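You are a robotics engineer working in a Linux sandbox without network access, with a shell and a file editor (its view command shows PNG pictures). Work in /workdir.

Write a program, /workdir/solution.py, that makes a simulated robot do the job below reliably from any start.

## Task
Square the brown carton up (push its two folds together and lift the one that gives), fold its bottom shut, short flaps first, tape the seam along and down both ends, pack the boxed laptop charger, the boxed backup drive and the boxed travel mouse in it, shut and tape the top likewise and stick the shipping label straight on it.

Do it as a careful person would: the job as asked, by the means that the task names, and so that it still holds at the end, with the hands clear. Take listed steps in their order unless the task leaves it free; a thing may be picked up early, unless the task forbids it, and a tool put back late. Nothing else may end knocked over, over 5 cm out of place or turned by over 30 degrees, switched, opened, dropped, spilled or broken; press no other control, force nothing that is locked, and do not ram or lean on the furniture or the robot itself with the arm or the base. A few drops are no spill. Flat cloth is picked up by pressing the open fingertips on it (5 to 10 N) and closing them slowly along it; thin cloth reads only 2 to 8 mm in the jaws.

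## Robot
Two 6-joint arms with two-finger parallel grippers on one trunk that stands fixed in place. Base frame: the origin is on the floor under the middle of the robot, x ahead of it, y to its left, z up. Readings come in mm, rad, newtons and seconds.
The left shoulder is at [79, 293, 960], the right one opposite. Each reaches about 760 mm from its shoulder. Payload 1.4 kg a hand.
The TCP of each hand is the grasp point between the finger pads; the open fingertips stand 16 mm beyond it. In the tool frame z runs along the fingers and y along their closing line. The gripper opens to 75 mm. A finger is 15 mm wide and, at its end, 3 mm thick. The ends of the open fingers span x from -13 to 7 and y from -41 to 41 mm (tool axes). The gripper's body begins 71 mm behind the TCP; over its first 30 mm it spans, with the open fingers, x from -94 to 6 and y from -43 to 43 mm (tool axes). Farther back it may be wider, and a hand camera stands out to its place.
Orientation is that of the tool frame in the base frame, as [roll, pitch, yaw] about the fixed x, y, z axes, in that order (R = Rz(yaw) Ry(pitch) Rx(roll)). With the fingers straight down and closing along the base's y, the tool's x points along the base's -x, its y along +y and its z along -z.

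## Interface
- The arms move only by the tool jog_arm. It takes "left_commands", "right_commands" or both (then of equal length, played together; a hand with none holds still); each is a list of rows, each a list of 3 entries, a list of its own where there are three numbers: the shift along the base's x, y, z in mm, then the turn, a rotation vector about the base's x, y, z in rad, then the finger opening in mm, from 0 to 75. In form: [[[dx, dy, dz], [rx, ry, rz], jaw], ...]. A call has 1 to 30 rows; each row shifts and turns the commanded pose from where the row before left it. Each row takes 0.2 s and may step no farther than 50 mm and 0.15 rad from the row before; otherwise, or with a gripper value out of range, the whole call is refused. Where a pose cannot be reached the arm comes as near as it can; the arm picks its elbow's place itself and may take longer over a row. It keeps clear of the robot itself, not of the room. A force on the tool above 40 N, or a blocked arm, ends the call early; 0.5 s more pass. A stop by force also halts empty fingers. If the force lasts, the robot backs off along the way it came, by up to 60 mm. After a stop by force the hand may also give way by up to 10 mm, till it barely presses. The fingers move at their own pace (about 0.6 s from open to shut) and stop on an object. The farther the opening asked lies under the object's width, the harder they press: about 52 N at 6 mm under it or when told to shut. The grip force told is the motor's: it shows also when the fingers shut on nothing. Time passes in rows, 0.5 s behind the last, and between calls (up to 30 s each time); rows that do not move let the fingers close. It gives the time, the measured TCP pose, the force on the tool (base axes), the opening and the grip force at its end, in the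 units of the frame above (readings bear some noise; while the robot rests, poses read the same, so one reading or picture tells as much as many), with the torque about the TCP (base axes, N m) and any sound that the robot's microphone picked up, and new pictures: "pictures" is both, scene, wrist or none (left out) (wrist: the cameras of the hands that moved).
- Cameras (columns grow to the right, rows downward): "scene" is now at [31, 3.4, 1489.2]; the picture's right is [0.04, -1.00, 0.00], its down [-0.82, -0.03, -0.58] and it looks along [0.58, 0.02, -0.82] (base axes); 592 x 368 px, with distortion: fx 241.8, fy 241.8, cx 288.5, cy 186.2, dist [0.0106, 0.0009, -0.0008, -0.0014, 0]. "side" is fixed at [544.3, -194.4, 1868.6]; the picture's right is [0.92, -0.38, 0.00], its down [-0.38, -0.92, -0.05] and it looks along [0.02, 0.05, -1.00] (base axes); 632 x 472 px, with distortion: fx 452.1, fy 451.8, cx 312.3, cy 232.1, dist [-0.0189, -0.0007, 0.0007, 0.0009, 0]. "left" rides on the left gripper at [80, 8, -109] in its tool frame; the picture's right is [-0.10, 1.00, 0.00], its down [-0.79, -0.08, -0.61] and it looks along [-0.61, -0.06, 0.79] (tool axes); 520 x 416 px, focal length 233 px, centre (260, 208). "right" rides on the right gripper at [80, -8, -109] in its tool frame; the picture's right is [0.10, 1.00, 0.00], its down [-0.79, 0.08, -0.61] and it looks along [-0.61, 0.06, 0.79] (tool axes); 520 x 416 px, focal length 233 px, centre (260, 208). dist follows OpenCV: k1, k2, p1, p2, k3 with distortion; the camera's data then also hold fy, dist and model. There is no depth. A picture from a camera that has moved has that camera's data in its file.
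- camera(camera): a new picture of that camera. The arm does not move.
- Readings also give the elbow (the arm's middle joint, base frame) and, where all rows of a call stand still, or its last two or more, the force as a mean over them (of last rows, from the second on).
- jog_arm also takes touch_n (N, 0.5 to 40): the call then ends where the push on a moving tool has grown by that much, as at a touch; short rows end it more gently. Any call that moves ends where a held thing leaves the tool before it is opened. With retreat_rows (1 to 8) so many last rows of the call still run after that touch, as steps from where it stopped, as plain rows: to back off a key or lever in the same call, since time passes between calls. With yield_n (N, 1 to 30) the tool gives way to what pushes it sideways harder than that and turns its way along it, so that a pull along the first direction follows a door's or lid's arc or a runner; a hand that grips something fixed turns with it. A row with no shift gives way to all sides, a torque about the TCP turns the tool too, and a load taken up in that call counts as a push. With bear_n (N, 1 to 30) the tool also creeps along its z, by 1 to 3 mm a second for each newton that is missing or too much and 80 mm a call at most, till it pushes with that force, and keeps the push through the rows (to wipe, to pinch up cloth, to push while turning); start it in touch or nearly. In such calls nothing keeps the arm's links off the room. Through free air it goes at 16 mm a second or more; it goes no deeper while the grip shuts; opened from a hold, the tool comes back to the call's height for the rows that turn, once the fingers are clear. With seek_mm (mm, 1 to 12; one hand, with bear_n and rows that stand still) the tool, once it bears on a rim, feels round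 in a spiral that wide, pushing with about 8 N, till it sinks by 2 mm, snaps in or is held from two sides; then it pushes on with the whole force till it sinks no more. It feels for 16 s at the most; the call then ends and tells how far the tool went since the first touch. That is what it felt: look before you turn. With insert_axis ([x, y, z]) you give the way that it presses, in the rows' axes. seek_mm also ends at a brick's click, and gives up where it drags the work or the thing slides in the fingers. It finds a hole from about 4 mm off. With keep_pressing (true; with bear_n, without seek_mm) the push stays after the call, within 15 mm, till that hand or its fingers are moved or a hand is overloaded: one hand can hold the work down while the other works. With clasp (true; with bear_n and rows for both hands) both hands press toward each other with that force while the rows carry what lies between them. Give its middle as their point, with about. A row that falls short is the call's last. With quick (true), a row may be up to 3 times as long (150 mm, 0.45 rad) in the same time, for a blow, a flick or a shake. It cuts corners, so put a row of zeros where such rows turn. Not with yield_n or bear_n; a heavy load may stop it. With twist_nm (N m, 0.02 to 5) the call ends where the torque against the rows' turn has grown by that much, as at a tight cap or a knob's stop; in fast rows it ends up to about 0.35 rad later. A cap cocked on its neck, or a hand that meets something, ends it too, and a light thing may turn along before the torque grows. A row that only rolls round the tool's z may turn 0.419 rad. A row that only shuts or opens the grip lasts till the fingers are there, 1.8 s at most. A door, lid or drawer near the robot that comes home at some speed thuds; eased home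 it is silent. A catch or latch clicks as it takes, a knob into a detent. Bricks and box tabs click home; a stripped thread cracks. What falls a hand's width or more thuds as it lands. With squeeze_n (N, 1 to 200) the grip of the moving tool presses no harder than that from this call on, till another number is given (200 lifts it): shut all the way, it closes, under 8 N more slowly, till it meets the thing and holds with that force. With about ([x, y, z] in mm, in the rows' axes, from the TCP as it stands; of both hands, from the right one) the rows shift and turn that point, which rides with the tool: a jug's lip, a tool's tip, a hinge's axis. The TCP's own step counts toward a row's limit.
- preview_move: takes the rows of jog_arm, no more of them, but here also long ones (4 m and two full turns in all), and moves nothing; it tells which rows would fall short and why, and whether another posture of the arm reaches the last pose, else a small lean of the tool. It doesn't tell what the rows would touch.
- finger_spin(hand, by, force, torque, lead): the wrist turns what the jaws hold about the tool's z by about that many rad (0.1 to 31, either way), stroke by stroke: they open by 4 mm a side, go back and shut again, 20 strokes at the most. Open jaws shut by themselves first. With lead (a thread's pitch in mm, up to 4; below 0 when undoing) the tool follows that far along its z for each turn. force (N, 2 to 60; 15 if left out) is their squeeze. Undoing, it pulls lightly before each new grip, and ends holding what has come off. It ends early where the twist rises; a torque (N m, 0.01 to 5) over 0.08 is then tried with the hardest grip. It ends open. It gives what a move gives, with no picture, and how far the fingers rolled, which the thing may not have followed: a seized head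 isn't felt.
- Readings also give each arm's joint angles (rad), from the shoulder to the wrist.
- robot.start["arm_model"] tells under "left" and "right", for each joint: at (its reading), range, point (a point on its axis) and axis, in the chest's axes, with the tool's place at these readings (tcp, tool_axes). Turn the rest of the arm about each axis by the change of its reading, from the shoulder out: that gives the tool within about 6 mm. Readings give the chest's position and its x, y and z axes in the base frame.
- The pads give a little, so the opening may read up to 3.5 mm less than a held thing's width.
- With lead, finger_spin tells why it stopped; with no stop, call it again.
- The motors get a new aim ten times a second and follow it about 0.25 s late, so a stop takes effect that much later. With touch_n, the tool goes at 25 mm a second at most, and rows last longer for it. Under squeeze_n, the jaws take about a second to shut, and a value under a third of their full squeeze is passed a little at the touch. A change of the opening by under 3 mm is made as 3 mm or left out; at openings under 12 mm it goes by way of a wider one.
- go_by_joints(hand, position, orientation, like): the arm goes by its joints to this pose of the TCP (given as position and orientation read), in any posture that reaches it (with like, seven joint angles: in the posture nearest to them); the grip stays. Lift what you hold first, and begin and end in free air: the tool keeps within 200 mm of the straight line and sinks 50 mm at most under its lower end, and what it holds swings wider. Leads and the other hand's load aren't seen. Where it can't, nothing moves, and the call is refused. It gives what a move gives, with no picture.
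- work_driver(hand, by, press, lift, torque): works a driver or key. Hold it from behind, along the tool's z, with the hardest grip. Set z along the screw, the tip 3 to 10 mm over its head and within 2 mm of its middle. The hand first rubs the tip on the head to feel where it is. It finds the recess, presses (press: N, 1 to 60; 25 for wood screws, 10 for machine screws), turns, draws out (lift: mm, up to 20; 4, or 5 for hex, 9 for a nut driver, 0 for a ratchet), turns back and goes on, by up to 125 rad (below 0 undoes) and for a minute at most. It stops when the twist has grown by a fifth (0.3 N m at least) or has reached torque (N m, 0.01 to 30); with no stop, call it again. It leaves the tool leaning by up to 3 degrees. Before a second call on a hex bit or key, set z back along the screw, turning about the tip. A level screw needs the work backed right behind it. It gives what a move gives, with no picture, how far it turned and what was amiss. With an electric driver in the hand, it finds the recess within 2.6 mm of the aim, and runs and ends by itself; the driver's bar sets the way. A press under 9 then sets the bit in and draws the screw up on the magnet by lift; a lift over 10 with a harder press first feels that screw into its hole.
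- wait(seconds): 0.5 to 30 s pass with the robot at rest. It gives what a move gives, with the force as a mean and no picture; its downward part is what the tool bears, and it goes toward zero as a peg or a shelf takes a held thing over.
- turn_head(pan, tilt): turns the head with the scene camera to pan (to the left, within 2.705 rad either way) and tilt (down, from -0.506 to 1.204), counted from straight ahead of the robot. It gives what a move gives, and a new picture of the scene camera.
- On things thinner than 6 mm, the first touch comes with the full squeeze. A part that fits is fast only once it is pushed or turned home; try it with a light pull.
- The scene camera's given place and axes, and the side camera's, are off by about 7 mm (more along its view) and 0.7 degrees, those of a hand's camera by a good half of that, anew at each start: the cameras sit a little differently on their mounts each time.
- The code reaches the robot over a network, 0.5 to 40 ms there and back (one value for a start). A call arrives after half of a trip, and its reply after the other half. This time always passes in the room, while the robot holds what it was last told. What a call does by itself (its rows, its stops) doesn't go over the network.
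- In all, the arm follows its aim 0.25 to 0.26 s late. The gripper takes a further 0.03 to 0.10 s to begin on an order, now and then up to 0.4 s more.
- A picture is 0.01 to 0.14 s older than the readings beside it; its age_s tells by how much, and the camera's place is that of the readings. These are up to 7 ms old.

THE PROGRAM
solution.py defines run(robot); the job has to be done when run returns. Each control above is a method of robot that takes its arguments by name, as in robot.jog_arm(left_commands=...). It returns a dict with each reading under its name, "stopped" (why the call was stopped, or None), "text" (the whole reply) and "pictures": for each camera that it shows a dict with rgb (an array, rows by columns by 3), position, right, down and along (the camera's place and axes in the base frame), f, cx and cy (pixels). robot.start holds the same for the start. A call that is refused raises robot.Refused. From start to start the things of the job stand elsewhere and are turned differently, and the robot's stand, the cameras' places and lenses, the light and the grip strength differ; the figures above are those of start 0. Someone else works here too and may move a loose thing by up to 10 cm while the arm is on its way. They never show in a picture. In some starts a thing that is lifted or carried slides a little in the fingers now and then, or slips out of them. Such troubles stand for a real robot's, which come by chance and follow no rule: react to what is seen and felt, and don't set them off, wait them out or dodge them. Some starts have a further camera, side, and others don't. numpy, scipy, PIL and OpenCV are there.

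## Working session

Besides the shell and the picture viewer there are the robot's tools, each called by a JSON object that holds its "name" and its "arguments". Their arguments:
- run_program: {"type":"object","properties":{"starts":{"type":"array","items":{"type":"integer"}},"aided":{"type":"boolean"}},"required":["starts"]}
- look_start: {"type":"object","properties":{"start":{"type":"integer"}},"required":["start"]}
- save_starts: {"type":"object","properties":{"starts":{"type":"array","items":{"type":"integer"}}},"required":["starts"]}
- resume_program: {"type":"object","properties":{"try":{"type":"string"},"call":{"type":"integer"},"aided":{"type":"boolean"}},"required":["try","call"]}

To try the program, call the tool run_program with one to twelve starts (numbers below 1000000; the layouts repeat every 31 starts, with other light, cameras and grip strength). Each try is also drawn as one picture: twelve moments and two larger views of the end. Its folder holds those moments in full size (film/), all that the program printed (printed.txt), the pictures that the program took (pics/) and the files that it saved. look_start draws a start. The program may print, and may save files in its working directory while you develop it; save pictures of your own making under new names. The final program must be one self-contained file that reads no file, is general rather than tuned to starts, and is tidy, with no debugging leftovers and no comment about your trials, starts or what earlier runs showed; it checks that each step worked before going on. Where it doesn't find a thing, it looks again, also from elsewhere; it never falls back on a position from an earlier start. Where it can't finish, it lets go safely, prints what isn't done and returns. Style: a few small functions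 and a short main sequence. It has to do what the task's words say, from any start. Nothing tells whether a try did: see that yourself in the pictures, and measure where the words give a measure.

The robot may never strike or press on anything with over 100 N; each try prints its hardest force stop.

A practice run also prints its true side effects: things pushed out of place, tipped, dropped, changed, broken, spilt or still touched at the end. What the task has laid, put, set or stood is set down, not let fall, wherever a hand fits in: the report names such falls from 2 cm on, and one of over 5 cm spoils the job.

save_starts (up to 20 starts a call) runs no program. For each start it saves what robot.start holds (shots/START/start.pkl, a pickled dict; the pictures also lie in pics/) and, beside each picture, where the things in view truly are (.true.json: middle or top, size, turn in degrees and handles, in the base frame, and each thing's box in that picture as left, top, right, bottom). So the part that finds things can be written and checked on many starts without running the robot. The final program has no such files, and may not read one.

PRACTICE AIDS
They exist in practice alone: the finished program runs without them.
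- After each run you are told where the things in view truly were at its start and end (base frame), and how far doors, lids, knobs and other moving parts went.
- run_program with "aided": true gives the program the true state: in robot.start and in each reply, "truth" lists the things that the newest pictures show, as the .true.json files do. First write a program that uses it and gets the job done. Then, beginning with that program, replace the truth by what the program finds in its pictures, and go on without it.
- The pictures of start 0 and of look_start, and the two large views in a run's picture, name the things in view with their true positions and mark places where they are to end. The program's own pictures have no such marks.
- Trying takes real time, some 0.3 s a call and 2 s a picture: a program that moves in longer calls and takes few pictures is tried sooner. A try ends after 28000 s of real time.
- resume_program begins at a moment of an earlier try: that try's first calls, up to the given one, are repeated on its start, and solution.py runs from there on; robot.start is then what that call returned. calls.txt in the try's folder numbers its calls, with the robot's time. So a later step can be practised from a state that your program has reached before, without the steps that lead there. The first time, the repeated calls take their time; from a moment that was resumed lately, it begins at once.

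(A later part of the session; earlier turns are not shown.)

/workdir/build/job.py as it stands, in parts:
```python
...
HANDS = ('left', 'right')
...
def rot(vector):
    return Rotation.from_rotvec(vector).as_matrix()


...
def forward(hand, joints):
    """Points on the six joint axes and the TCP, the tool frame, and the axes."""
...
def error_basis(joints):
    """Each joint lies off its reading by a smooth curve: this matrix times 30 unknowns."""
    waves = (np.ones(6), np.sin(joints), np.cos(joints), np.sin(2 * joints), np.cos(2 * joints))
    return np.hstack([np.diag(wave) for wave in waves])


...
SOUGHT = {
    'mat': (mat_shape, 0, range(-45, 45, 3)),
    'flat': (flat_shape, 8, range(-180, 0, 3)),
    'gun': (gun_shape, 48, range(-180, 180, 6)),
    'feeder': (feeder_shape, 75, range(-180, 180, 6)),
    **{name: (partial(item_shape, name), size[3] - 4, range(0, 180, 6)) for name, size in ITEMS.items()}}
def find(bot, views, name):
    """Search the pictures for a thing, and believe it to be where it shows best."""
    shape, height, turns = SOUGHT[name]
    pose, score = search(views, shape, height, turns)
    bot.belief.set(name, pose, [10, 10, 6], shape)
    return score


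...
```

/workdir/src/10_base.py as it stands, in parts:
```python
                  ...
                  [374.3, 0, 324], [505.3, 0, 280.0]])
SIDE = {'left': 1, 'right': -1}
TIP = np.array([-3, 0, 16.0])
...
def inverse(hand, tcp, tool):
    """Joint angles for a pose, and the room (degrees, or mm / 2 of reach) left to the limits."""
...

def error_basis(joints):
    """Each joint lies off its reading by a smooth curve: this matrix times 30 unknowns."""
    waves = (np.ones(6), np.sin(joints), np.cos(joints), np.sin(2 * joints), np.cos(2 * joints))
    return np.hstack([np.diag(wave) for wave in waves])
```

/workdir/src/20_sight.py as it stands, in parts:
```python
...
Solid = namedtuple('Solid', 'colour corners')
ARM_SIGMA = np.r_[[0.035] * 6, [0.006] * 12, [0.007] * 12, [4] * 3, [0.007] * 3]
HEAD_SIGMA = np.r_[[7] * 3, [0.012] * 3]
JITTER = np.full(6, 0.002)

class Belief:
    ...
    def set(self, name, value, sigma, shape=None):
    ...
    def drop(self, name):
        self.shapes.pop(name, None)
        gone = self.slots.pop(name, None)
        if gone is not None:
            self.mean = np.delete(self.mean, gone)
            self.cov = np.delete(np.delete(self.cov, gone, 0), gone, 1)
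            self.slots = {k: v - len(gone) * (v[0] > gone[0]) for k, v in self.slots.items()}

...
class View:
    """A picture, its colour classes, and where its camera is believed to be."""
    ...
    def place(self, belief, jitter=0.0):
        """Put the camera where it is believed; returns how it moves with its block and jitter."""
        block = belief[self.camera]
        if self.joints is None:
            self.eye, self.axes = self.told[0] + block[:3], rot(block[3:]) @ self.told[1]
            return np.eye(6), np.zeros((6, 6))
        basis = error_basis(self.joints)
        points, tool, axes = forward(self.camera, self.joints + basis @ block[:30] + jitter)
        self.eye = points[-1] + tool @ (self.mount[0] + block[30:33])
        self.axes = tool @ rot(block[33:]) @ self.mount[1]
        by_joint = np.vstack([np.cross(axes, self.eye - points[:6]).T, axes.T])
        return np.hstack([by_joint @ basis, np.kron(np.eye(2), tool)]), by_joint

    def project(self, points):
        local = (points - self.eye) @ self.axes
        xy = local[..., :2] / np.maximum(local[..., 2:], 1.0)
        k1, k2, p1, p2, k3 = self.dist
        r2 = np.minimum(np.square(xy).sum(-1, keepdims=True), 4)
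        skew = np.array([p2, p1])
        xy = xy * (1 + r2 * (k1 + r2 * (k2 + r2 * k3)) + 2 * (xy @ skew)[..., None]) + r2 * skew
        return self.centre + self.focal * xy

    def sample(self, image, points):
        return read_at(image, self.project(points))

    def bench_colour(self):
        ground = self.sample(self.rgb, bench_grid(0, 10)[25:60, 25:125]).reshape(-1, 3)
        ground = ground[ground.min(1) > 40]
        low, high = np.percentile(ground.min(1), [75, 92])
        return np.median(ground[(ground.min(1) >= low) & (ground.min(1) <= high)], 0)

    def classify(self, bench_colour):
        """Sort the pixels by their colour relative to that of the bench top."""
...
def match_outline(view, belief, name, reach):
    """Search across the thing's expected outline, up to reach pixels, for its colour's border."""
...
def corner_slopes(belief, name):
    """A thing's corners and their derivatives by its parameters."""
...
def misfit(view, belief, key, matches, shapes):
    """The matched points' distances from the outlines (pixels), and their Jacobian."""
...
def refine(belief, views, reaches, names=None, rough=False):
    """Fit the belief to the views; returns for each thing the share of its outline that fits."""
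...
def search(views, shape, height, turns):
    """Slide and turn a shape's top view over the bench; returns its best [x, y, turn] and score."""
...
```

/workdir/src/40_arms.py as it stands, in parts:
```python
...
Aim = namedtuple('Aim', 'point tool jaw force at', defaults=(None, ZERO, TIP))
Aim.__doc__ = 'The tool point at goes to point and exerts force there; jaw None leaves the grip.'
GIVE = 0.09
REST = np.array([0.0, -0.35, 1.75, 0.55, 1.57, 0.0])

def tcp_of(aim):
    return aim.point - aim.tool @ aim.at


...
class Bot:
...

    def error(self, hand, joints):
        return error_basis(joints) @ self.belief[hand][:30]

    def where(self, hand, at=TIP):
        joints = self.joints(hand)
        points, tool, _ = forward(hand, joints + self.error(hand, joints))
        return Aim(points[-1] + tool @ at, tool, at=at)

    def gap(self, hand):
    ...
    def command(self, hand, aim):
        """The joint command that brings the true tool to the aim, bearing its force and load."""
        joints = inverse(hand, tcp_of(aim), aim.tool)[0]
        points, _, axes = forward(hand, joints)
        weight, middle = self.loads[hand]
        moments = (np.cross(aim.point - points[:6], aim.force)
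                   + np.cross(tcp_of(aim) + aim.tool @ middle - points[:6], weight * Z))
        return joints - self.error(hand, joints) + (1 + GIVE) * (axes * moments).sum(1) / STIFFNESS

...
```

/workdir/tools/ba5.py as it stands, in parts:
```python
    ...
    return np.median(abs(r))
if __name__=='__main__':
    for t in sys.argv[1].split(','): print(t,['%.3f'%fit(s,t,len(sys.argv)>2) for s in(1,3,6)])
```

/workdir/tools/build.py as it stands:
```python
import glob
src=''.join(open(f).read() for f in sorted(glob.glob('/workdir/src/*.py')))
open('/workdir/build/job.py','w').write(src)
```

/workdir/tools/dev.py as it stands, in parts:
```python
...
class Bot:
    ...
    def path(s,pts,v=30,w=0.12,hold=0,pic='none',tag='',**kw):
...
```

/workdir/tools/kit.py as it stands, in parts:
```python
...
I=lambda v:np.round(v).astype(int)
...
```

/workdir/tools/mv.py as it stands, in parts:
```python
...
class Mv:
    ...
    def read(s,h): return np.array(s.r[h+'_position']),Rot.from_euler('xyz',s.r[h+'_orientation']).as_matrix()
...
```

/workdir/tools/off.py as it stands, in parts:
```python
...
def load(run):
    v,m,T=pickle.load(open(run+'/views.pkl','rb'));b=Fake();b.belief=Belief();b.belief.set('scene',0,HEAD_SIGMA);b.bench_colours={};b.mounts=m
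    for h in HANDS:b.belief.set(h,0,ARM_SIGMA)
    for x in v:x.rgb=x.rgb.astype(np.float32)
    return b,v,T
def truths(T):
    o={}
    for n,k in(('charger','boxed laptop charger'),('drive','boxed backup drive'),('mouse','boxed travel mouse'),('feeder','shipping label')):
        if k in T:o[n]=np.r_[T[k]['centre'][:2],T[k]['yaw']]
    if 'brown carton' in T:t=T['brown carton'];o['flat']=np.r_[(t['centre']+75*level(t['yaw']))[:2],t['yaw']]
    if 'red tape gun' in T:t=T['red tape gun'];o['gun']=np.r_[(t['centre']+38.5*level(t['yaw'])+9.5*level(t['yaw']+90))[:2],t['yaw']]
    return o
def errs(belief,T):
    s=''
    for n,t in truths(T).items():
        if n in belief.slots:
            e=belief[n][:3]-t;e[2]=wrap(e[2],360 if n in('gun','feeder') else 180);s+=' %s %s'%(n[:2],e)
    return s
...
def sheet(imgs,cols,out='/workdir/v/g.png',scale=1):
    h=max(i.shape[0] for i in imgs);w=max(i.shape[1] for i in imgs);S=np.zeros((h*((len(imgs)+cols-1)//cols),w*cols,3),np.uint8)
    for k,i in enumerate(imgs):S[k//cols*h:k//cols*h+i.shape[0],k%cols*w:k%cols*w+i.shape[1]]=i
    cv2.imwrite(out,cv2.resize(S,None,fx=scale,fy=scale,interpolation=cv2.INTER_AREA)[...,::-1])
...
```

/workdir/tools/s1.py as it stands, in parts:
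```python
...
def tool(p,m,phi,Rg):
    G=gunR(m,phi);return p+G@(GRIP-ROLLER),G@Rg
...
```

View /workdir/v/g.png

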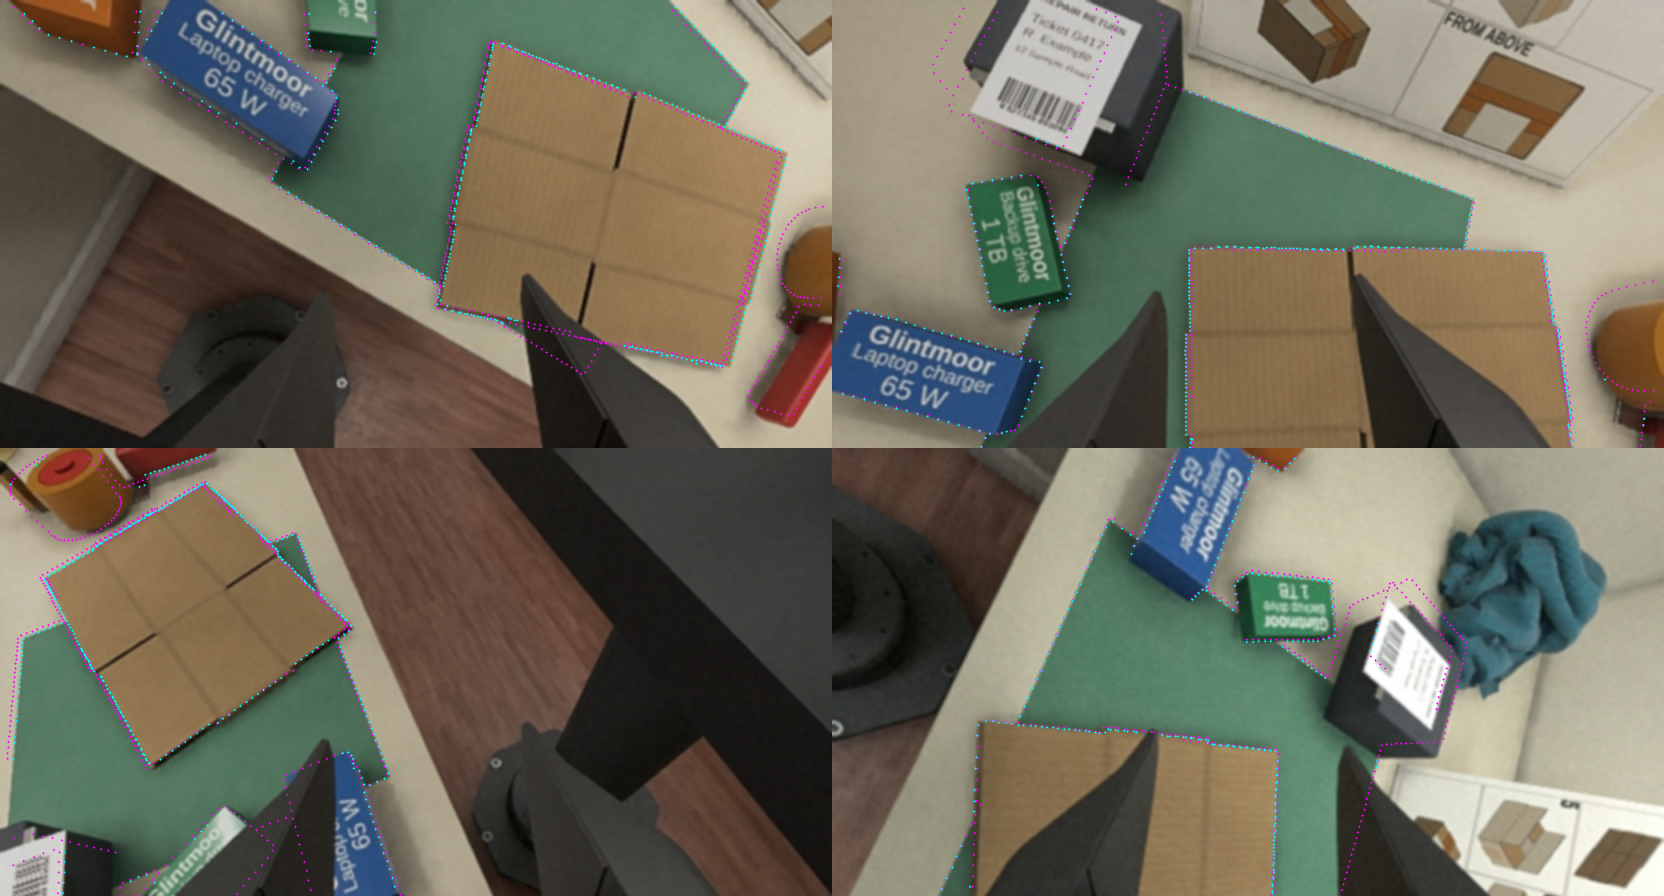

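```bash
cd /workdir; python3 - <<'E'
s=open('src/20_sight.py').read()
s=s.replace("[4] * 3, [0.007] * 3]","[4] * 3, [0.007] * 3, [12] * 3]")
s=s.replace("self.eye = points[-1] + tool @ (self.mount[0] + block[30:33])","points += block[36:]\n        self.eye = points[-1] + tool @ (self.mount[0] + block[30:33])")
s=s.replace("rot(block[33:])","rot(block[33:36])").replace("np.kron(np.eye(2), tool)])","np.kron(np.eye(2), tool), np.eye(6, 3)])")
open('src/20_sight.py','w').write(s)
E
python3 tools/build.py; cat > /tmp/t7.py <<'E'
import sys;sys.path.insert(0,'/workdir/tools')
from off import *
for r in sorted(glob.glob('/workdir/runs/031_*')):
    b,v,T=load(r);B=b.belief;s=r.split('start')[1];st=pickle.load(open('/workdir/shots/%s/start.pkl'%s,'rb'))
    for c in('scene',)+HANDS:b.bench_colours[c]=np.median([x.bench_colour() for x in v if x.camera==c],0)
    for x in v:x.classify(b.bench_colours[x.camera])
    find(b,v[:1],'mat')
    for n,t in truths(T).items():B.set(n,t,[.5,.5,.4],SOUGHT[n][0])
    fit=refine(B,v,(32,24,16,10,6,4,4));print(r[-7:],I(100*np.array(list(fit.values()))),errs(B,T))
    pickle.dump((B,b.bench_colours),open(r+'/ref.pkl','wb'))
    for h in HANDS:
        q=np.delete(st[h+'_joint angles'],2);e=forward(h,q+error_basis(q)@B[h][:30])[0][-1]-forward(h,q)[0][-1]
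        print('  ',h[0],np.degrees(B[h][:6]),'mount',B[h][30:33],'shift',B[h][36:],'start err',e+B[h][36:],'curve %.2f'%np.degrees(B[h][6:30].std()))
E
python3 /tmp/t7.py
```

```text
_start1 [69 61 46 57 40 58 45]  ch [-0.3 -0.3  0.4] dr [ 0.5 -0.6 -0.2] mo [-0.3  0.3  0.5] fe [-0.   0.1  0.2] fl [ 0.8 -0.3 -0.1] gu [-0.7  0.8 -0.6]
   l [ 0.4 -0.2  0.2 -3.   1.7  2.3] mount [ 4.6 -0.1 -6.7] shift [-14.2  -2.5  -0.6] start err [-1.9 -8.  -2.4] curve 0.16
   r [-0.1 -0.5  0.8 -2.9 -1.1 -0.1] mount [-4.9 -2.6 -0.9] shift [-9.3 -2.7 -0.1] start err [-1.7  4.  -0.3] curve 0.22
start13 [73 69 41 45 31 54 49]  ch [-0.4 -0.3  0.2] dr [ 0.5 -0.7  0. ] mo [-0.1  0.2  0.2] fe [-0.   0.3  0.3] fl [ 0.6 -0.3 -0.4] gu [-0.4  0.8 -0.3]
   l [-0.2 -0.1  0.3 -1.4  0.1 -1.1] mount [-4.6 -2.3  7.1] shift [-6.6 -2.6 -0.7] start err [-0.9 -3.4 -1.5] curve 0.20
   r [-0.4 -0.2  1.  -0.5 -2.2 -0.2] mount [-5.2 -1.  -0.3] shift [ 4.1 -3.3  0.4] start err [ 0.1 -1.8  0.8] curve 0.20
start17 [69 59 51 52 21 63 49]  ch [ 0.3 -0.3 -0.1] dr [ 0.6 -0.2  0.2] mo [-0.1  0.   0. ] fe [-0.8 -0.3  0. ] fl [0.7 0.2 0.3] gu [-0.7  0.6  0.8]
   l [-0.3 -0.1  0.5 -2.6 -0.2 -0.5] mount [-0.6 -2.7 -2.2] shift [-10.7  -2.5   0.6] start err [-2.7 -8.4 -2.4] curve 0.20
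   r [-0.1 -0.7  0.5  3.1 -0.9 -4.4] mount [ 3.4 -0.4 -4.5] shift [14.1  1.1 -6.6] start err [-0.9 -6.1 -1.6] curve 0.15
_start2 [74 66 54 62 30 59 47]  ch [ 0.1 -0.6 -0.2] dr [-0.1 -0.3 -0.3] mo [-0.1  0.5  0.1] fe [-0.1 -0.4 -0. ] fl [ 0.5  0.2 -0.5] gu [-0.3  0.6  1. ]
   l [-0.3  0.2  0.2  1.   0.1  0.1] mount [ 2.6  1.4 -4.6] shift [ 4.5 -2.5 -0.9] start err [ 0.5  0.8 -1.6] curve 0.16
   r [ 0.5 -0.6  0.9  1.   0.5 -2.1] mount [0.4 1.2 3.1] shift [ 9.8  0.6 -2.8] start err [ 1.9 -4.6 -1. ] curve 0.19
start22 [68 66 55 63 31 59 32]  ch [-0.  -0.2  0.5] dr [-0.7 -0.1  0.3] mo [-0.2 -0.5  0.3] fe [0.2 0.2 0.3] fl [ 1.1  0.3 -0.4] gu [-0.3  0.2 -0.1]
   l [ 0.2 -0.5  0.5 -0.4  1.7 -0.9] mount [ 2.2 -0.1 -0.3] shift [-1.9 -5.6 -2.3] start err [ 1.  -2.  -3.2] curve 0.15
   r [ 0.5 -0.8  0.7  1.3  1.2 -1.3] mount [-3.6 -1.9  3.8] shift [ 6.9  1.4 -3.9] start err [ 0.8 -5.2 -2.7] curve 0.14
start27 [75 65 61 61 32 60 54]  ch [0.2 0.  0.5] dr [ 0.1 -0.1  0.1] mo [-0.1 -0.2  0.1] fe [-0.2 -0.2  0.2] fl [ 0.4 -0.2 -0.3] gu [-0.4  0.6  0. ]
   l [ 0.5 -0.4  0.6  0.3  2.3 -2.3] mount [-0.9 -3.6 -2.4] shift [ 2.9 -6.8 -2.4] start err [ 2.9  0.8 -5.1] curve 0.23
   r [ 0.4 -1.3  1.3 -3.   0.7 -1.8] mount [-2.6  0.5 -1.2] shift [-7.9  1.7 -1.5] start err [-1.2  3.7 -2.1] curve 0.14
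_start4 [66 71 50 50 32 63 53]  ch [ 0.4 -0.2  0.1] dr [-0.   0.2  0.1] mo [-0.   0.3  0.2] fe [0.2 0.4 0.2] fl [-0.6 -0.5 -0.3] gu [ 0.1 -0.1  0.7]
   l [ 0.  -0.  -0.  -0.7  0.3 -2.2] mount [ 3.3  0.1 -6.7] shift [-3.1 -3.7 -1.5] start err [ 1.1 -3.1 -2.7] curve 0.16
   r [-0.5 -0.   0.4 -0.4 -2.4 -4. ] mount [ 1.9  0.4 -5.9] shift [ 1.4 -1.6 -2.4] start err [-0.2 -1.2 -1.4] curve 0.18
_start8 [67 71 50 60 20 62 48]  ch [ 0.4 -0.2 -0.2] dr [-0.2 -0.6  0.1] mo [-0.   0.2 -0.2] fe [-0.   0.1  0.5] fl [ 0.1  0.1 -0.5] gu [-0.2  0.4  0.7]
   l [-0.1  0.1  0.8  1.5  0.3 -3. ] mount [ 0.7  2.1 -1.3] shift [ 8.6 -4.6 -1.2] start err [ 2.   3.8 -4.4] curve 0.25
   r [-0.2 -0.7  0.7 -2.  -0.7 -0.1] mount [ 1.3 -0.1 -4.4] shift [-5.2 -0.9 -2.3] start err [ 0.9  0.8 -0.9] curve 0.19
```

```bash
cd /workdir; cat > /tmp/t8.py <<'E'
import sys;sys.path.insert(0,'/workdir/tools')
from off import *
job.ARM_SIGMA=ARM_SIGMA=np.r_[job.ARM_SIGMA,[.035]*3]
import off;off.ARM_SIGMA=ARM_SIGMA
def place(self,belief,jitter=0.0):
    block=belief[self.camera]
    if self.joints is None:
        self.eye,self.axes=self.told[0]+block[:3],rot(block[3:])@self.told[1];return np.eye(6),np.zeros((6,6))
    basis=error_basis(self.joints);points,tool,axes=forward(self.camera,self.joints+basis@block[:30]+jitter)
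    L=np.cross(axes,points[-1]-points[:6]).T[:,3:];points+=block[36:39]+L@block[39:]
    self.eye=points[-1]+tool@(self.mount[0]+block[30:33]);self.axes=tool@rot(block[33:36])@self.mount[1]
    bj=np.vstack([np.cross(axes,self.eye-points[:6]).T,axes.T])
    return np.hstack([bj@basis,np.kron(np.eye(2),tool),np.eye(6,3),np.vstack([L,0*L])]),bj
View.place=place
for r in sorted(glob.glob('/workdir/runs/031_*')):
    b,v,T=load(r);B=b.belief;ref,bc=pickle.load(open(r+'/ref.pkl','rb'))
    for x in v:x.classify(bc[x.camera])
    find(b,v[:1],'mat')
    for n,t in truths(T).items():B.set(n,t,[.5,.5,.4],SOUGHT[n][0])
    fit=refine(B,v,(32,24,16,10,6,4,4));sg=np.sqrt(np.diag(B.cov))
    for h in HANDS:
        print(r[-2:],h[0],np.degrees(B[h][:6]),'mount',B[h][30:33],'shift',B[h][36:39],'pos-only',np.degrees(B[h][39:]),'curve %.2f'%np.degrees(B[h][6:30].std()))
print(sg[B.slots[h]][36:39],np.degrees(sg[B.slots[h]][39:]))
E
python3 /tmp/t8.py
```

```text
t1 l [ 0.4 -0.3  0.2 -3.   1.7  2.3] mount [ 4.7 -0.  -6.6] shift [-14.2  -1.9  -0.8] pos-only [-0.1 -0.3  0. ] curve 0.15
t1 r [-0.1 -0.2  0.7 -3.  -1.  -0.2] mount [-5.  -2.2 -0.8] shift [-8.9 -3.1  1.1] pos-only [ 0.3 -0.2 -0.4] curve 0.22
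13 l [-0.2 -0.1  0.4 -1.6  0.2 -1.1] mount [-4.7 -2.   6.9] shift [-5.6 -2.6  0.3] pos-only [ 0.2 -0.1  0.4] curve 0.20
13 r [-0.2  0.5  1.1 -1.2 -2.1 -0.2] mount [-4.9 -0.9 -0.9] shift [ 6.5 -3.   4.8] pos-only [ 0.9  0.1 -0.2] curve 0.22
17 l [-0.3 -0.2  0.4 -2.5 -0.2 -0.6] mount [-0.5 -2.2 -1.7] shift [-10.6  -1.7   0.2] pos-only [-0.1 -0.5  0.4] curve 0.20
17 r [-0.1 -0.5  0.6  2.9 -0.9 -4.4] mount [ 3.5 -0.3 -4.7] shift [15.   1.2 -5.3] pos-only [ 0.4  0.  -0.1] curve 0.14
t2 l [-0.3  0.3  0.3  0.9  0.1  0.1] mount [ 2.6  1.2 -4.3] shift [ 4.6 -2.1 -0.1] pos-only [ 0.1 -0.2 -0.2] curve 0.16
t2 r [ 0.5  0.2  0.8  0.5  0.7 -2.1] mount [0.3 1.1 3.5] shift [10.9  0.   1.3] pos-only [ 0.8 -0.3  0.2] curve 0.20
22 l [ 0.2 -0.5  0.6 -0.5  1.7 -0.9] mount [ 2.  -0.1 -0.5] shift [-1.5 -5.8 -2. ] pos-only [ 0.1 -0.1  0. ] curve 0.15
22 r [ 0.5 -0.7  0.7  1.2  1.3 -1.3] mount [-3.7 -1.6  3.8] shift [ 7.3  1.1 -3.4] pos-only [ 0.1 -0.1 -0.3] curve 0.14
27 l [ 0.5 -0.3  0.5  0.3  2.3 -2.4] mount [-0.8 -3.1 -2. ] shift [ 2.7 -5.7 -2.2] pos-only [-0.1 -0.5  0.6] curve 0.22
27 r [ 0.3 -1.2  1.5 -3.3  0.7 -1.9] mount [-2.9  0.5 -1.1] shift [-8.6  2.   0.2] pos-only [-0.1 -0.1  0.1] curve 0.16
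t4 l [-0.   0.2  0.1 -1.   0.3 -2.2] mount [ 3.1  0.1 -6.9] shift [-1.9 -3.9  0.7] pos-only [ 0.5 -0.1 -0. ] curve 0.16
t4 r [-0.4  0.3  0.5 -1.  -2.4 -3.9] mount [ 1.9  0.2 -6.2] shift [ 3.  -1.5  0.8] pos-only [0.6 0.2 0. ] curve 0.17
t8 l [-0.2  0.2  0.9  1.2  0.4 -3.1] mount [ 1.   1.9 -0.8] shift [ 8.8 -3.6  0.4] pos-only [ 0.1 -0.6 -0.4] curve 0.24
t8 r [-0.   0.3  0.9 -3.2 -0.4 -0.1] mount [ 0.9  0.1 -3.9] shift [-3.5 -1.3  5.8] pos-only [ 1.2 -0.2  0. ] curve 0.20
[1.  1.1 2.7] [0.3 0.2 1.9]
```

```bash
cd /workdir; cat > /tmp/t9.py <<'E'
import sys;sys.path.insert(0,'/workdir/tools')
from off import *
out=[]
for r in sorted(glob.glob('/workdir/runs/031_*')):
    b,v,T=load(r);B=b.belief;ref,bc=pickle.load(open(r+'/ref.pkl','rb'))
    for x in v:x.classify(bc[x.camera])
    B.set('mat',ref['mat'],[10,10,5],mat_shape)
    for n,t in truths(T).items():B.set(n,t,[.5,.5,.4],SOUGHT[n][0])
    x0=B.mean.copy();S0=np.sqrt(np.diag(B.cov))
    for k in('scene',)+HANDS:B.mean[B.slots[k]]=ref[k]
    names=['mat','flat',*ITEMS];drop=B.drop;B.drop=lambda n:None if isinstance(n,int) and n in B.slots else drop(n)
    refine(B,v,(6,4,4),names,rough=True)
    H=0;g=0;shapes={n:corner_slopes(B,n) for n in names}
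    for k,x in enumerate(v):
        x.place(B,B[k]);m=[match_outline(x,B,n,4) for n in names];e,J=misfit(x,B,k,m,shapes);w=np.hstack([a.trust for a in m])/(1+e**2)
        H=H+J.T@(J*w[:,None]);g=g+J.T@(w*(J@B.mean-e))
    Q=np.loadtxt(r+'/q.txt');rows=[]
    for x in v[1:]:
        c=Q[Q[:,0]==(x.camera=='left')];rows.append(c[np.abs(c[:,7:13]-x.joints).sum(1).argmin()])
    out.append((H,g,np.r_[x0,np.zeros(6*len(v))],S0,B.slots,[x.camera for x in v],np.array(rows)))
pickle.dump(out,open('/tmp/lin.pkl','wb'))
E
python3 /tmp/t9.py; cat > /tmp/t10.py <<'E'
import sys;sys.path.insert(0,'/workdir/tools')
from off import *
from scipy.optimize import minimize
L=pickle.load(open('/tmp/lin.pkl','rb'));R=np.radians
def grav(h,q):
    P,t,A=forward(h,q);c=[(P[1]+P[2])/2,(P[2]+P[3])/2,P[4],P[5],P[5]+t@[0,0,60]];m=[1.4,1,.45,.4,.7]
    return np.array([sum(A[j]@np.cross(c[k]-P[j],-9.8*m[k]*Z) for k in range(5) if k+1>=j) for j in range(6)])/1000
G=[[grav(c,r[7:13]) for c,r in zip(l[5][1:],l[6])] for l in L]
def ev(p,show=False):
    tot=0;sol=[]
    for (H,g,x0,S0,sl,cams,rows),gg in zip(L,G):
        n=len(x0);C=np.zeros((n,n));C[:len(S0),:len(S0)]=np.diag(S0**2);mu=x0.copy();two=lambda k:R(np.repeat([p.get(k+'a',0),p.get(k+'b',0)],3))
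        for h in HANDS:
            s=sl[h];C[s[:6],s[:6]]=two('o')**2;C[s[6:18],s[6:18]]=np.tile(two('1'),2)**2;C[s[18:30],s[18:30]]=np.tile(two('2'),2)**2
            ks=[k for k,c in enumerate(cams) if c==h]
            for j in range(6):
                i=np.array([sl[k][j] for k in ks]);r=rows[np.array(ks)-1];q=r[:,7+j];e=r[:,1+j]-q;d=np.sign(q-r[:,19+j]);t=np.array([gg[k-1][j] for k in ks]);ab='ab'[j>2]
                C[np.ix_(i,i)]+=two('j')[j]**2*np.eye(len(i))+two('3')[j]**2*np.cos(3*(q[:,None]-q))+two('l')[j]**2*np.outer(q-q.mean(),q-q.mean())
                mu[i]+=p.get('e'+ab,0)*e+R(p.get('d'+ab,0))*d+R(p.get('g'+ab,0))*t+R(p.get('s'+ab,0))*np.tanh(t/.1)
        A=np.eye(n)+C@H;r=g-H@mu;dx=np.linalg.solve(A,C@r)
        tot+=.5*np.linalg.slogdet(A)[1]-.5*r@dx+.5*mu@H@mu-g@mu-(.5*x0@H@x0-g@x0)
    return tot
base=dict(oa=.5,ob=2,ja=.08,jb=.12);b0=ev(base)
def opt(extra):
    p={**base,**extra};ks=[k for k in p if k[0]!='o'];r=minimize(lambda x:ev({**p,**dict(zip(ks,x))})-b0,[p[k] for k in ks],method='L-BFGS-B',options=dict(maxiter=14,eps=1e-3))
    print('%.0f'%r.fun,{k:round(float(x),3) for k,x in zip(ks,r.x)},flush=True)
if __name__=='__main__':
    for e in sys.argv[1:]:opt({k+ab:.1 for k in e.strip('-') for ab in'ab'})
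E
export OMP_NUM_THREADS=1 OPENBLAS_NUM_THREADS=1; (python3 /tmp/t10.py - 1 2 3 l > /tmp/a.txt & python3 /tmp/t10.py e d g s > /tmp/b.txt; wait); cat /tmp/a.txt /tmp/b.txt
```

```text
-265 {'ja': 0.173, 'jb': 0.265}
-289 {'ja': 0.122, 'jb': 0.256, '1a': 0.273, '1b': 0.042}
-295 {'ja': 0.111, 'jb': 0.245, '2a': 0.179, '2b': 0.085}
-296 {'ja': 0.109, 'jb': 0.236, '3a': 0.156, '3b': 0.094}
-286 {'ja': 0.129, 'jb': 0.259, 'la': 0.241, 'lb': -0.0}
-267 {'ja': 0.172, 'jb': 0.263, 'ea': -0.046, 'eb': -0.059}
-287 {'ja': 0.149, 'jb': 0.263, 'da': -0.084, 'db': -0.042}
-315 {'ja': 0.129, 'jb': 0.243, 'ga': 0.055, 'gb': 0.079}
-267 {'ja': 0.17, 'jb': 0.265, 'sa': 0.21, 'sb': 0.025}
```

```bash
cd /workdir; export OMP_NUM_THREADS=1 OPENBLAS_NUM_THREADS=1; (python3 /tmp/t10.py gd g1 g2 g3 > /tmp/a.txt & python3 /tmp/t10.py gs gl gd3 > /tmp/b.txt; wait); cat /tmp/a.txt /tmp/b.txt
cat > /tmp/t11.py <<'E'
import sys;sys.path.insert(0,'/tmp')
from t10 import *
np.set_printoptions(precision=2)
for (H,g,x0,S0,sl,cams,rows),gg in list(zip(L,G))[:2]:
    n=len(x0);S=np.r_[S0,np.zeros(n-len(S0))];mu=x0.copy()
    for h in HANDS:S[sl[h][6:30]]=0;S[sl[h][:3]]=.008
    for k in range(1,19):S[sl[k]]=R([.12]*3+[.25]*3);mu[sl[k]]=R(.06)*gg[k-1]
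    C=np.diag(S**2);dx=np.linalg.solve(np.eye(n)+C@H,C@(g-H@mu))
    for k in range(1,19):print(cams[k][0],np.degrees(dx[sl[k]]),rows[k-1][10:13],gg[k-1][3:])
E
python3 /tmp/t11.py | head -18
```

```text
-359 {'ja': 0.095, 'jb': 0.233, 'ga': 0.061, 'gb': 0.067, 'da': -0.097, 'db': -0.02}
-316 {'ja': 0.124, 'jb': 0.242, 'ga': 0.051, 'gb': 0.091, '1a': 0.103, '1b': -0.003}
-318 {'ja': 0.114, 'jb': 0.236, 'ga': 0.046, 'gb': 0.103, '2a': 0.101, '2b': 0.053}
-323 {'ja': 0.109, 'jb': 0.224, 'ga': 0.047, 'gb': 0.086, '3a': 0.095, '3b': 0.083}
-328 {'ja': 0.132, 'jb': 0.238, 'ga': 0.073, 'gb': 0.248, 'sa': -0.57, 'sb': -0.112}
-315 {'ja': 0.129, 'jb': 0.242, 'ga': 0.055, 'gb': 0.079, 'la': 0.032, 'lb': -0.002}
-371 {'ja': 0.069, 'jb': 0.217, 'ga': 0.055, 'gb': 0.11, 'da': -0.096, 'db': -0.012, '3a': 0.091, '3b': 0.06}
l [-0.05 -0.06 -0.04 -0.02 -0.18  0.21] [-0.33  1.01 -1.57] [1.47 0.24 0.  ]
l [-0.05 -0.05  0.02  0.22  0.07  0.19] [ 0.58  0.82 -1.63] [0.83 0.47 0.  ]
l [-0.07 -0.09 -0.03 -0.06  0.04 -0.07] [0.48 1.22 0.02] [ 1.32  0.19 -0.  ]
l [-0.04  0.13  0.09  0.23  0.17  0.19] [ 1.11  2.15 -1.29] [ 0.19 -0.43  0.  ]
l [ 0.16  0.02 -0.01 -0.1   0.09 -0.2 ] [ 0.93  2.3  -1.87] [ 0.66 -0.49  0.  ]
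l [-0.07 -0.02 -0.01 -0.01  0.08  0.18] [1.   2.3  0.99] [ 0.54 -0.5   0.  ]
l [ 0.13 -0.02 -0.08 -0.08 -0.23 -0.23] [0.25 1.73 1.68] [ 1.18 -0.1   0.  ]
l [ 0.01  0.1   0.08 -0.07 -0.11 -0.12] [0.34 1.59 0.12] [ 1.33 -0.01  0.  ]
l [ 0.01 -0.06 -0.04 -0.15  0.1  -0.11] [1.18 0.58 1.03] [-0.72  0.59 -0.  ]
r [-0.14 -0.08 -0.02 -0.1   0.03  0.06] [0.69 1.55 0.53] [0.61 0.01 0.  ]
r [0.03 0.06 0.07 0.22 0.07 0.16] [1.3  0.83 0.98] [-0.09  0.53  0.  ]
r [-0.04 -0.09 -0.01  0.13 -0.26  0.03] [0.42 0.84 1.41] [0.69 0.48 0.  ]
r [ 0.02  0.03 -0.07 -0.18 -0.14 -0.43] [-0.4   2.04  1.45] [ 1.61 -0.17  0.  ]
r [0. 0. 0. 0. 0. 0.] [-0.19  1.44  0.9 ] [ 1.46  0.06 -0.  ]
r [ 0.02 -0.02  0.01 -0.03 -0.12  0.59] [ 0.09  0.92 -0.81] [ 1.08  0.38 -0.  ]
r [-0.15  0.05  0.03  0.03  0.08 -0.17] [ 1.09  0.86 -1.85] [ 0.23  0.51 -0.  ]
r [ 0.12  0.02 -0.03 -0.22 -0.12 -0.14] [ 1.07  1.53 -1.78] [-0.05  0.03 -0.  ]
r [ 0.1  -0.03  0.02  0.11  0.43 -0.1 ] [ 0.45  2.15 -1.38] [ 0.98 -0.36 -0.  ]
```

```bash
cd /workdir; export OMP_NUM_THREADS=1 OPENBLAS_NUM_THREADS=1; (python3 /tmp/t10.py ge > /tmp/a.txt & python3 /tmp/t10.py ged > /tmp/b.txt; wait); cat /tmp/a.txt /tmp/b.txt
cat > /tmp/t12.py <<'E'
import sys;sys.path.insert(0,'/tmp')
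from t10 import *
np.set_printoptions(precision=2)
for l,gg in list(zip(L,G))[:5]:
  for h in(1,0):
    k=l[6][:,0]==h;r=l[6][k];g=np.array(gg)[k];e=np.degrees(r[:,1:7]-r[:,7:13]);d=np.sign(r[:,1:7]-r[:,19:25]);o=[]
    for j in range(6):
        A=np.c_[d[:,j],g[:,j]];c=np.linalg.lstsq(A,e[:,j],rcond=1e-3)[0];o.append('%5.2f %5.2f (%.2f)'%(*c,(A@c-e[:,j]).std()))
    print(' | '.join(o))
print(np.degrees(r[:,1:7]-r[:,7:13]));print(np.degrees(r[:,1:7]-r[:,19:25]).round());print(g[:,1:4].T)
E
python3 /tmp/t12.py
```

```text
-320 {'ja': 0.124, 'jb': 0.243, 'ga': 0.058, 'gb': 0.067, 'ea': -0.137, 'eb': -0.034}
-362 {'ja': -0.095, 'jb': -0.232, 'ga': 0.06, 'gb': 0.075, 'ea': 0.084, 'eb': 0.055, 'da': -0.108, 'db': -0.052}
 0.08  0.00 (0.09) |  0.15  0.00 (0.13) | -0.01  0.00 (0.39) |  0.57 -0.10 (0.22) |  0.53 -0.36 (0.09) |  0.70 -0.00 (0.13)
 0.02  0.00 (0.08) |  0.23 -0.00 (0.21) |  0.06  0.00 (0.43) |  0.64 -0.09 (0.43) |  0.31 -0.77 (0.17) |  0.48  0.00 (0.17)
 0.08  0.00 (0.12) |  0.25  0.01 (0.19) |  0.18 -0.02 (0.22) |  0.40 -0.01 (0.27) |  0.54 -0.19 (0.20) |  0.50 -0.00 (0.11)
 0.11  0.00 (0.13) |  0.26 -0.02 (0.20) | -0.06  0.04 (0.23) |  0.37 -0.13 (0.33) |  0.23 -0.76 (0.14) |  0.47 -0.00 (0.19)
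 0.03  0.00 (0.05) |  0.20  0.01 (0.28) |  0.07 -0.00 (0.48) |  0.60 -0.12 (0.31) |  0.55 -0.50 (0.15) |  0.39 -0.00 (0.14)
 0.08  0.00 (0.12) |  0.24 -0.00 (0.20) | -0.11  0.03 (0.35) |  0.48 -0.01 (0.39) |  0.48 -0.27 (0.11) |  0.49  0.00 (0.18)
 0.11  0.00 (0.14) |  0.25 -0.00 (0.20) | -0.03  0.01 (0.32) |  0.66 -0.08 (0.31) |  0.60 -0.30 (0.16) |  0.70  0.00 (0.17)
 0.05  0.00 (0.18) |  0.14 -0.01 (0.17) | -0.23  0.06 (0.41) |  0.44 -0.11 (0.37) |  0.40 -0.29 (0.17) |  0.46  0.00 (0.14)
 0.11  0.00 (0.17) |  0.34  0.00 (0.21) |  0.23  0.01 (0.36) |  0.57 -0.11 (0.42) |  0.61 -0.14 (0.15) |  0.52  0.00 (0.18)
 0.02  0.00 (0.15) |  0.13 -0.02 (0.38) | -0.42  0.10 (0.42) |  0.55 -0.29 (0.60) |  0.45 -0.57 (0.15) |  0.42  0.00 (0.27)
[[-0.06  0.17 -0.06  0.63 -0.57  0.46]
 [ 0.29 -0.92  1.78 -0.92 -0.74  1.03]
 [-0.06 -0.34  0.46 -1.09  0.11  0.69]
 [-0.06  0.52 -0.17 -1.09  0.4   0.17]
 [ 0.23  0.23 -0.17  0.46 -0.29 -0.34]
 [-0.11 -0.23  0.29  0.63 -0.86 -0.46]
 [ 0.17 -0.17  0.4   0.17 -0.57 -0.29]
 [-0.17 -0.52  0.29 -0.17  0.63  0.23]
 [-0.06 -0.    0.69 -1.6   0.74  0.11]]
[[ 14.  41.   1.   8.  -1.  31.]
 [ 19.  43. -56.  35. -42.  26.]
 [-27. -43.  68. -52.   0.  26.]
 [ 40.   7.   2. -47.  69.   2.]
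 [-73. -31.  31.  12. -34. -31.]
 [  8. -11.   8.  16. -31. -99.]
 [ 32.  58. -86.  59.  -4. -60.]
 [-32. -33.  43.  -2.  39.   4.]
 [ 75.  37. -36. -36.  37.  24.]]
[[ 8.44 12.58  8.31  9.67  5.13  3.33 11.14  6.56 12.15]
 [ 5.43  4.95  5.14  5.63  5.5   5.3   5.27  4.82  5.83]
 [ 0.61 -0.1   0.69  1.61  1.46  1.08  0.22 -0.05  0.97]]
```

```bash
cd /workdir; python3 - <<'E'
s=open('src/10_base.py').read()
s=s[:s.index('def error_basis')]+'''def droop(hand, joints):
    """How far the links bend under their own weight, as joint angles."""
    points, _, axes = forward(hand, joints)
    moments = np.cross(points[None] - points[:6, None], -Z) * np.triu([LINK_WEIGHTS] * 6)[..., None]
    return FLEX * (axes * moments.sum(1)).sum(1)


def true_arm(hand, joints, errors):
    """Like forward, for an arm whose errors are six joint offsets and a shift."""
    points, tool, axes = forward(hand, joints + errors[:6] + droop(hand, joints))
    return points + errors[6:9], tool, axes
'''
s=s.replace("SIDE = {","LINK_WEIGHTS, FLEX = [0, 0, 12, 5, 4.5, 8, 3], 1.05e-6\nSIDE = {")
open('src/10_base.py','w').write(s)
s=open('src/20_sight.py').read()
a=s.index('ARM_SIGMA =');b=s.index('HEAD_SIGMA =')
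s=s[:a]+"ARM_SIGMA = np.r_[[0.009] * 3, [0.035] * 3, 8, 4, 3, [4] * 3, [0.006] * 3]\n"+s[b:]
s=s.replace("JITTER = np.full(6, 0.002)","JITTER = np.r_[[0.0022] * 3, [0.0042] * 3]")
a=s.index('        basis = error_basis');b=s.index('    def project')
s=s[:a]+'''        points, tool, axes = true_arm(self.camera, self.joints + jitter, block)
        self.eye = points[-1] + tool @ (self.mount[0] + block[9:12])
        self.axes = tool @ rot(block[12:]) @ self.mount[1]
        by_joint = np.vstack([np.cross(axes, self.eye - points[:6]).T, axes.T])
        return np.hstack([by_joint, np.eye(6, 3), np.kron(np.eye(2), tool)]), by_joint

'''+s[b:]
open('src/20_sight.py','w').write(s)
s=open('src/40_arms.py').read()
s=s.replace("GIVE = 0.09","GIVE = np.r_[[0.28] * 3, [0.03] * 3]").replace("REST = np.array([0.0, -0.35, 1.75, 0.55, 1.57, 0.0])","REST = np.array([0.0, -0.3, 1.35, 0.55, 1.57, 0.0])")
a=s.index('    def error(');b=s.index('    def gap')
s=s[:a]+'''    def where(self, hand, at=TIP):
        points, tool, _ = true_arm(hand, self.joints(hand), self.belief[hand])
        return Aim(points[-1] + tool @ at, tool, at=at)

'''+s[b:]
s=s.replace("""        joints = inverse(hand, tcp_of(aim), aim.tool)[0]
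        points, _, axes""","""        errors = self.belief[hand]
        joints = inverse(hand, tcp_of(aim) - errors[6:9], aim.tool)[0]
        points, _, axes""")
s=s.replace("return joints - self.error(hand, joints) + (1 + GIVE)","return joints - errors[:6] - droop(hand, joints) + (1 + GIVE)")
open('src/40_arms.py','w').write(s)
E
python3 tools/build.py; python3 /tmp/t1.py
```

```text
_start1 9.0s [31 72 18 59 74 61 40] [69 59 18 39 60 45 57]  ch [0.8 3.8 0.6] dr [ 1.9  3.8 -0. ] mo [0.4 4.7 0.8] fe [1.5 5.  0.4] fl [3.5 4.  0.2] gu [-1.3 28.6  9.7]
start13 10.0s [24 71 27 56 70 63 49] [73 55 47 31 69 42 46]  ch [4.3 3.3 0.5] dr [5.2 3.2 0.2] mo [3.9 4.1 0.6] fe [4.5 4.6 0.6] fl [ 6.1  3.8 -0.2] gu [ 5.3  6.7 -0.8]
start17 8.5s [31 70 27 43 69 55 35] [67 65 49 10 59 54 52]  ch [-3.2  3.3 -0.2] dr [-2.9  3.3  0.1] mo [-3.5  3.6 -0.1] fe [ -3.7   2.8 179.6] fl [-2.9  3.9  0.3] gu [-5.1  5.3  1.3]
_start2 8.1s [25 71 29 58 72 63 42] [74 59 44 30 67 54 62]  ch [-1.2  0.1 -0.4] dr [-1.   0.3 -0.5] mo [-0.6  1.5 -0. ] fe [-1.2 -0.2 -0.1] fl [-1.5  0.9 -0.7] gu [-3.4  2.   2.1]
start22 8.5s [20 71 17 54 63 57 33] [68 59 33 31 66 55 62]  ch [-4.4 -0.9  0.3] dr [-5.3 -1.   0.1] mo [-4.3 -1.6  0.2] fe [-4.8 -0.8  0.2] fl [-4.1  0.1 -0.6] gu [-7.1  1.1 -2.1]
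start27 9.7s [25 72 33 48 68 59 41] [75 60 49 32 65 61 60]  ch [-5.7  6.8  0.8] dr [-5.9  7.   0.3] mo [-6.6  6.5  0.3] fe [-5.9  7.4  0.4] fl [-4.5  6.8 -0.1] gu [-4.9 10.1 -1.2]
_start4 8.8s [24 72 24 59 72 61 46] [66 63 51 31 72 50 50]  ch [-3.   9.8  0.4] dr [-2.9 11.   0.6] mo [-4.3 11.   0.7] fe [-3.  12.   0.6] fl [-1.9 10.5  0. ] gu [ 0.7 12.5  0.9]
_start8 8.0s [34 72 31 36 67 51 40] [69 63 46 10 71 51 59]  ch [-3.1  6.1  0. ] dr [-3.5  6.2  0.5] mo [-4.1  6.7 -0.2] fe [  -3.6    7.1 -179.2] fl [-2.   6.8 -0.3] gu [-1.3  8.7 -1.6]
```

```bash
cd /workdir; cat > tools/layouts.py <<'E'
import sys;sys.path.insert(0,'/workdir/tools')
from off import *
import json
def truth(s):
    T={}
    for f in glob.glob('/workdir/shots/%d/pics/*.true.json'%s):
        d=json.load(open(f));d=d if isinstance(d,list) else d.get('things',d)
        for t in d:T[t['name']]=t
    return T
if __name__=='__main__':
    ims=[];out={}
    for s in range(31):
        st=pickle.load(open('/workdir/shots/%d/start.pkl'%s,'rb'));v=View('scene',st['pictures']['scene']);v.classify(v.bench_colour());T=truth(s)
        mat=search([v],mat_shape,0,range(-48,48,2))[0];out[s]=dict(mat=mat,**truths(T),T=T)
        x,y=np.meshgrid(np.arange(1000,100,-5),np.arange(600,-950,-5),indexing='ij');img=np.clip(v.sample(v.rgb,np.dstack([x,y,0*x+740])),0,255).astype(np.uint8)
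        px=lambda p:I(np.c_[(600-p[:,1])/5,(1000-p[:,0])/5]).astype(np.int32)
        for n in SOUGHT:
            if n in out[s]:
                for so in SOUGHT[n][0](out[s][n])[:1 if n=='mat' else 9]:cv2.polylines(img,[cv2.convexHull(px(so.corners))],True,(255,255,0) if n!='mat' else(0,255,255))
        for h in HANDS:cv2.circle(img,tuple(px(np.array([[110,300*SIDE[h],0]]))[0].tolist()),3,(255,0,0),-1)
        cv2.putText(img,str(s),(3,14),0,.55,(255,255,255),2);ims.append(img)
    pickle.dump(out,open('/workdir/tools/layouts.pkl','wb'));sheet(ims,6)
    for s in range(31):print(s,'mat',I(out[s]['mat']),'flat',I(out[s]['flat']),'gun',I(out[s]['gun']),'feed',I(out[s]['feeder']),end=' | ' if s%2==0 else '\n')
E
python3 tools/layouts.py
```

```text
Traceback (most recent call last):
  File "/workdir/tools/layouts.py", line 23, in <module>
    for s in range(31):print(s,'mat',I(out[s]['mat']),'flat',I(out[s]['flat']),'gun',I(out[s]['gun']),'feed',I(out[s]['feeder']),end=' | ' if s%2==0 else '\n')
                                                                                       ~~~~~~^^^^^^^
KeyError: 'gun'
```

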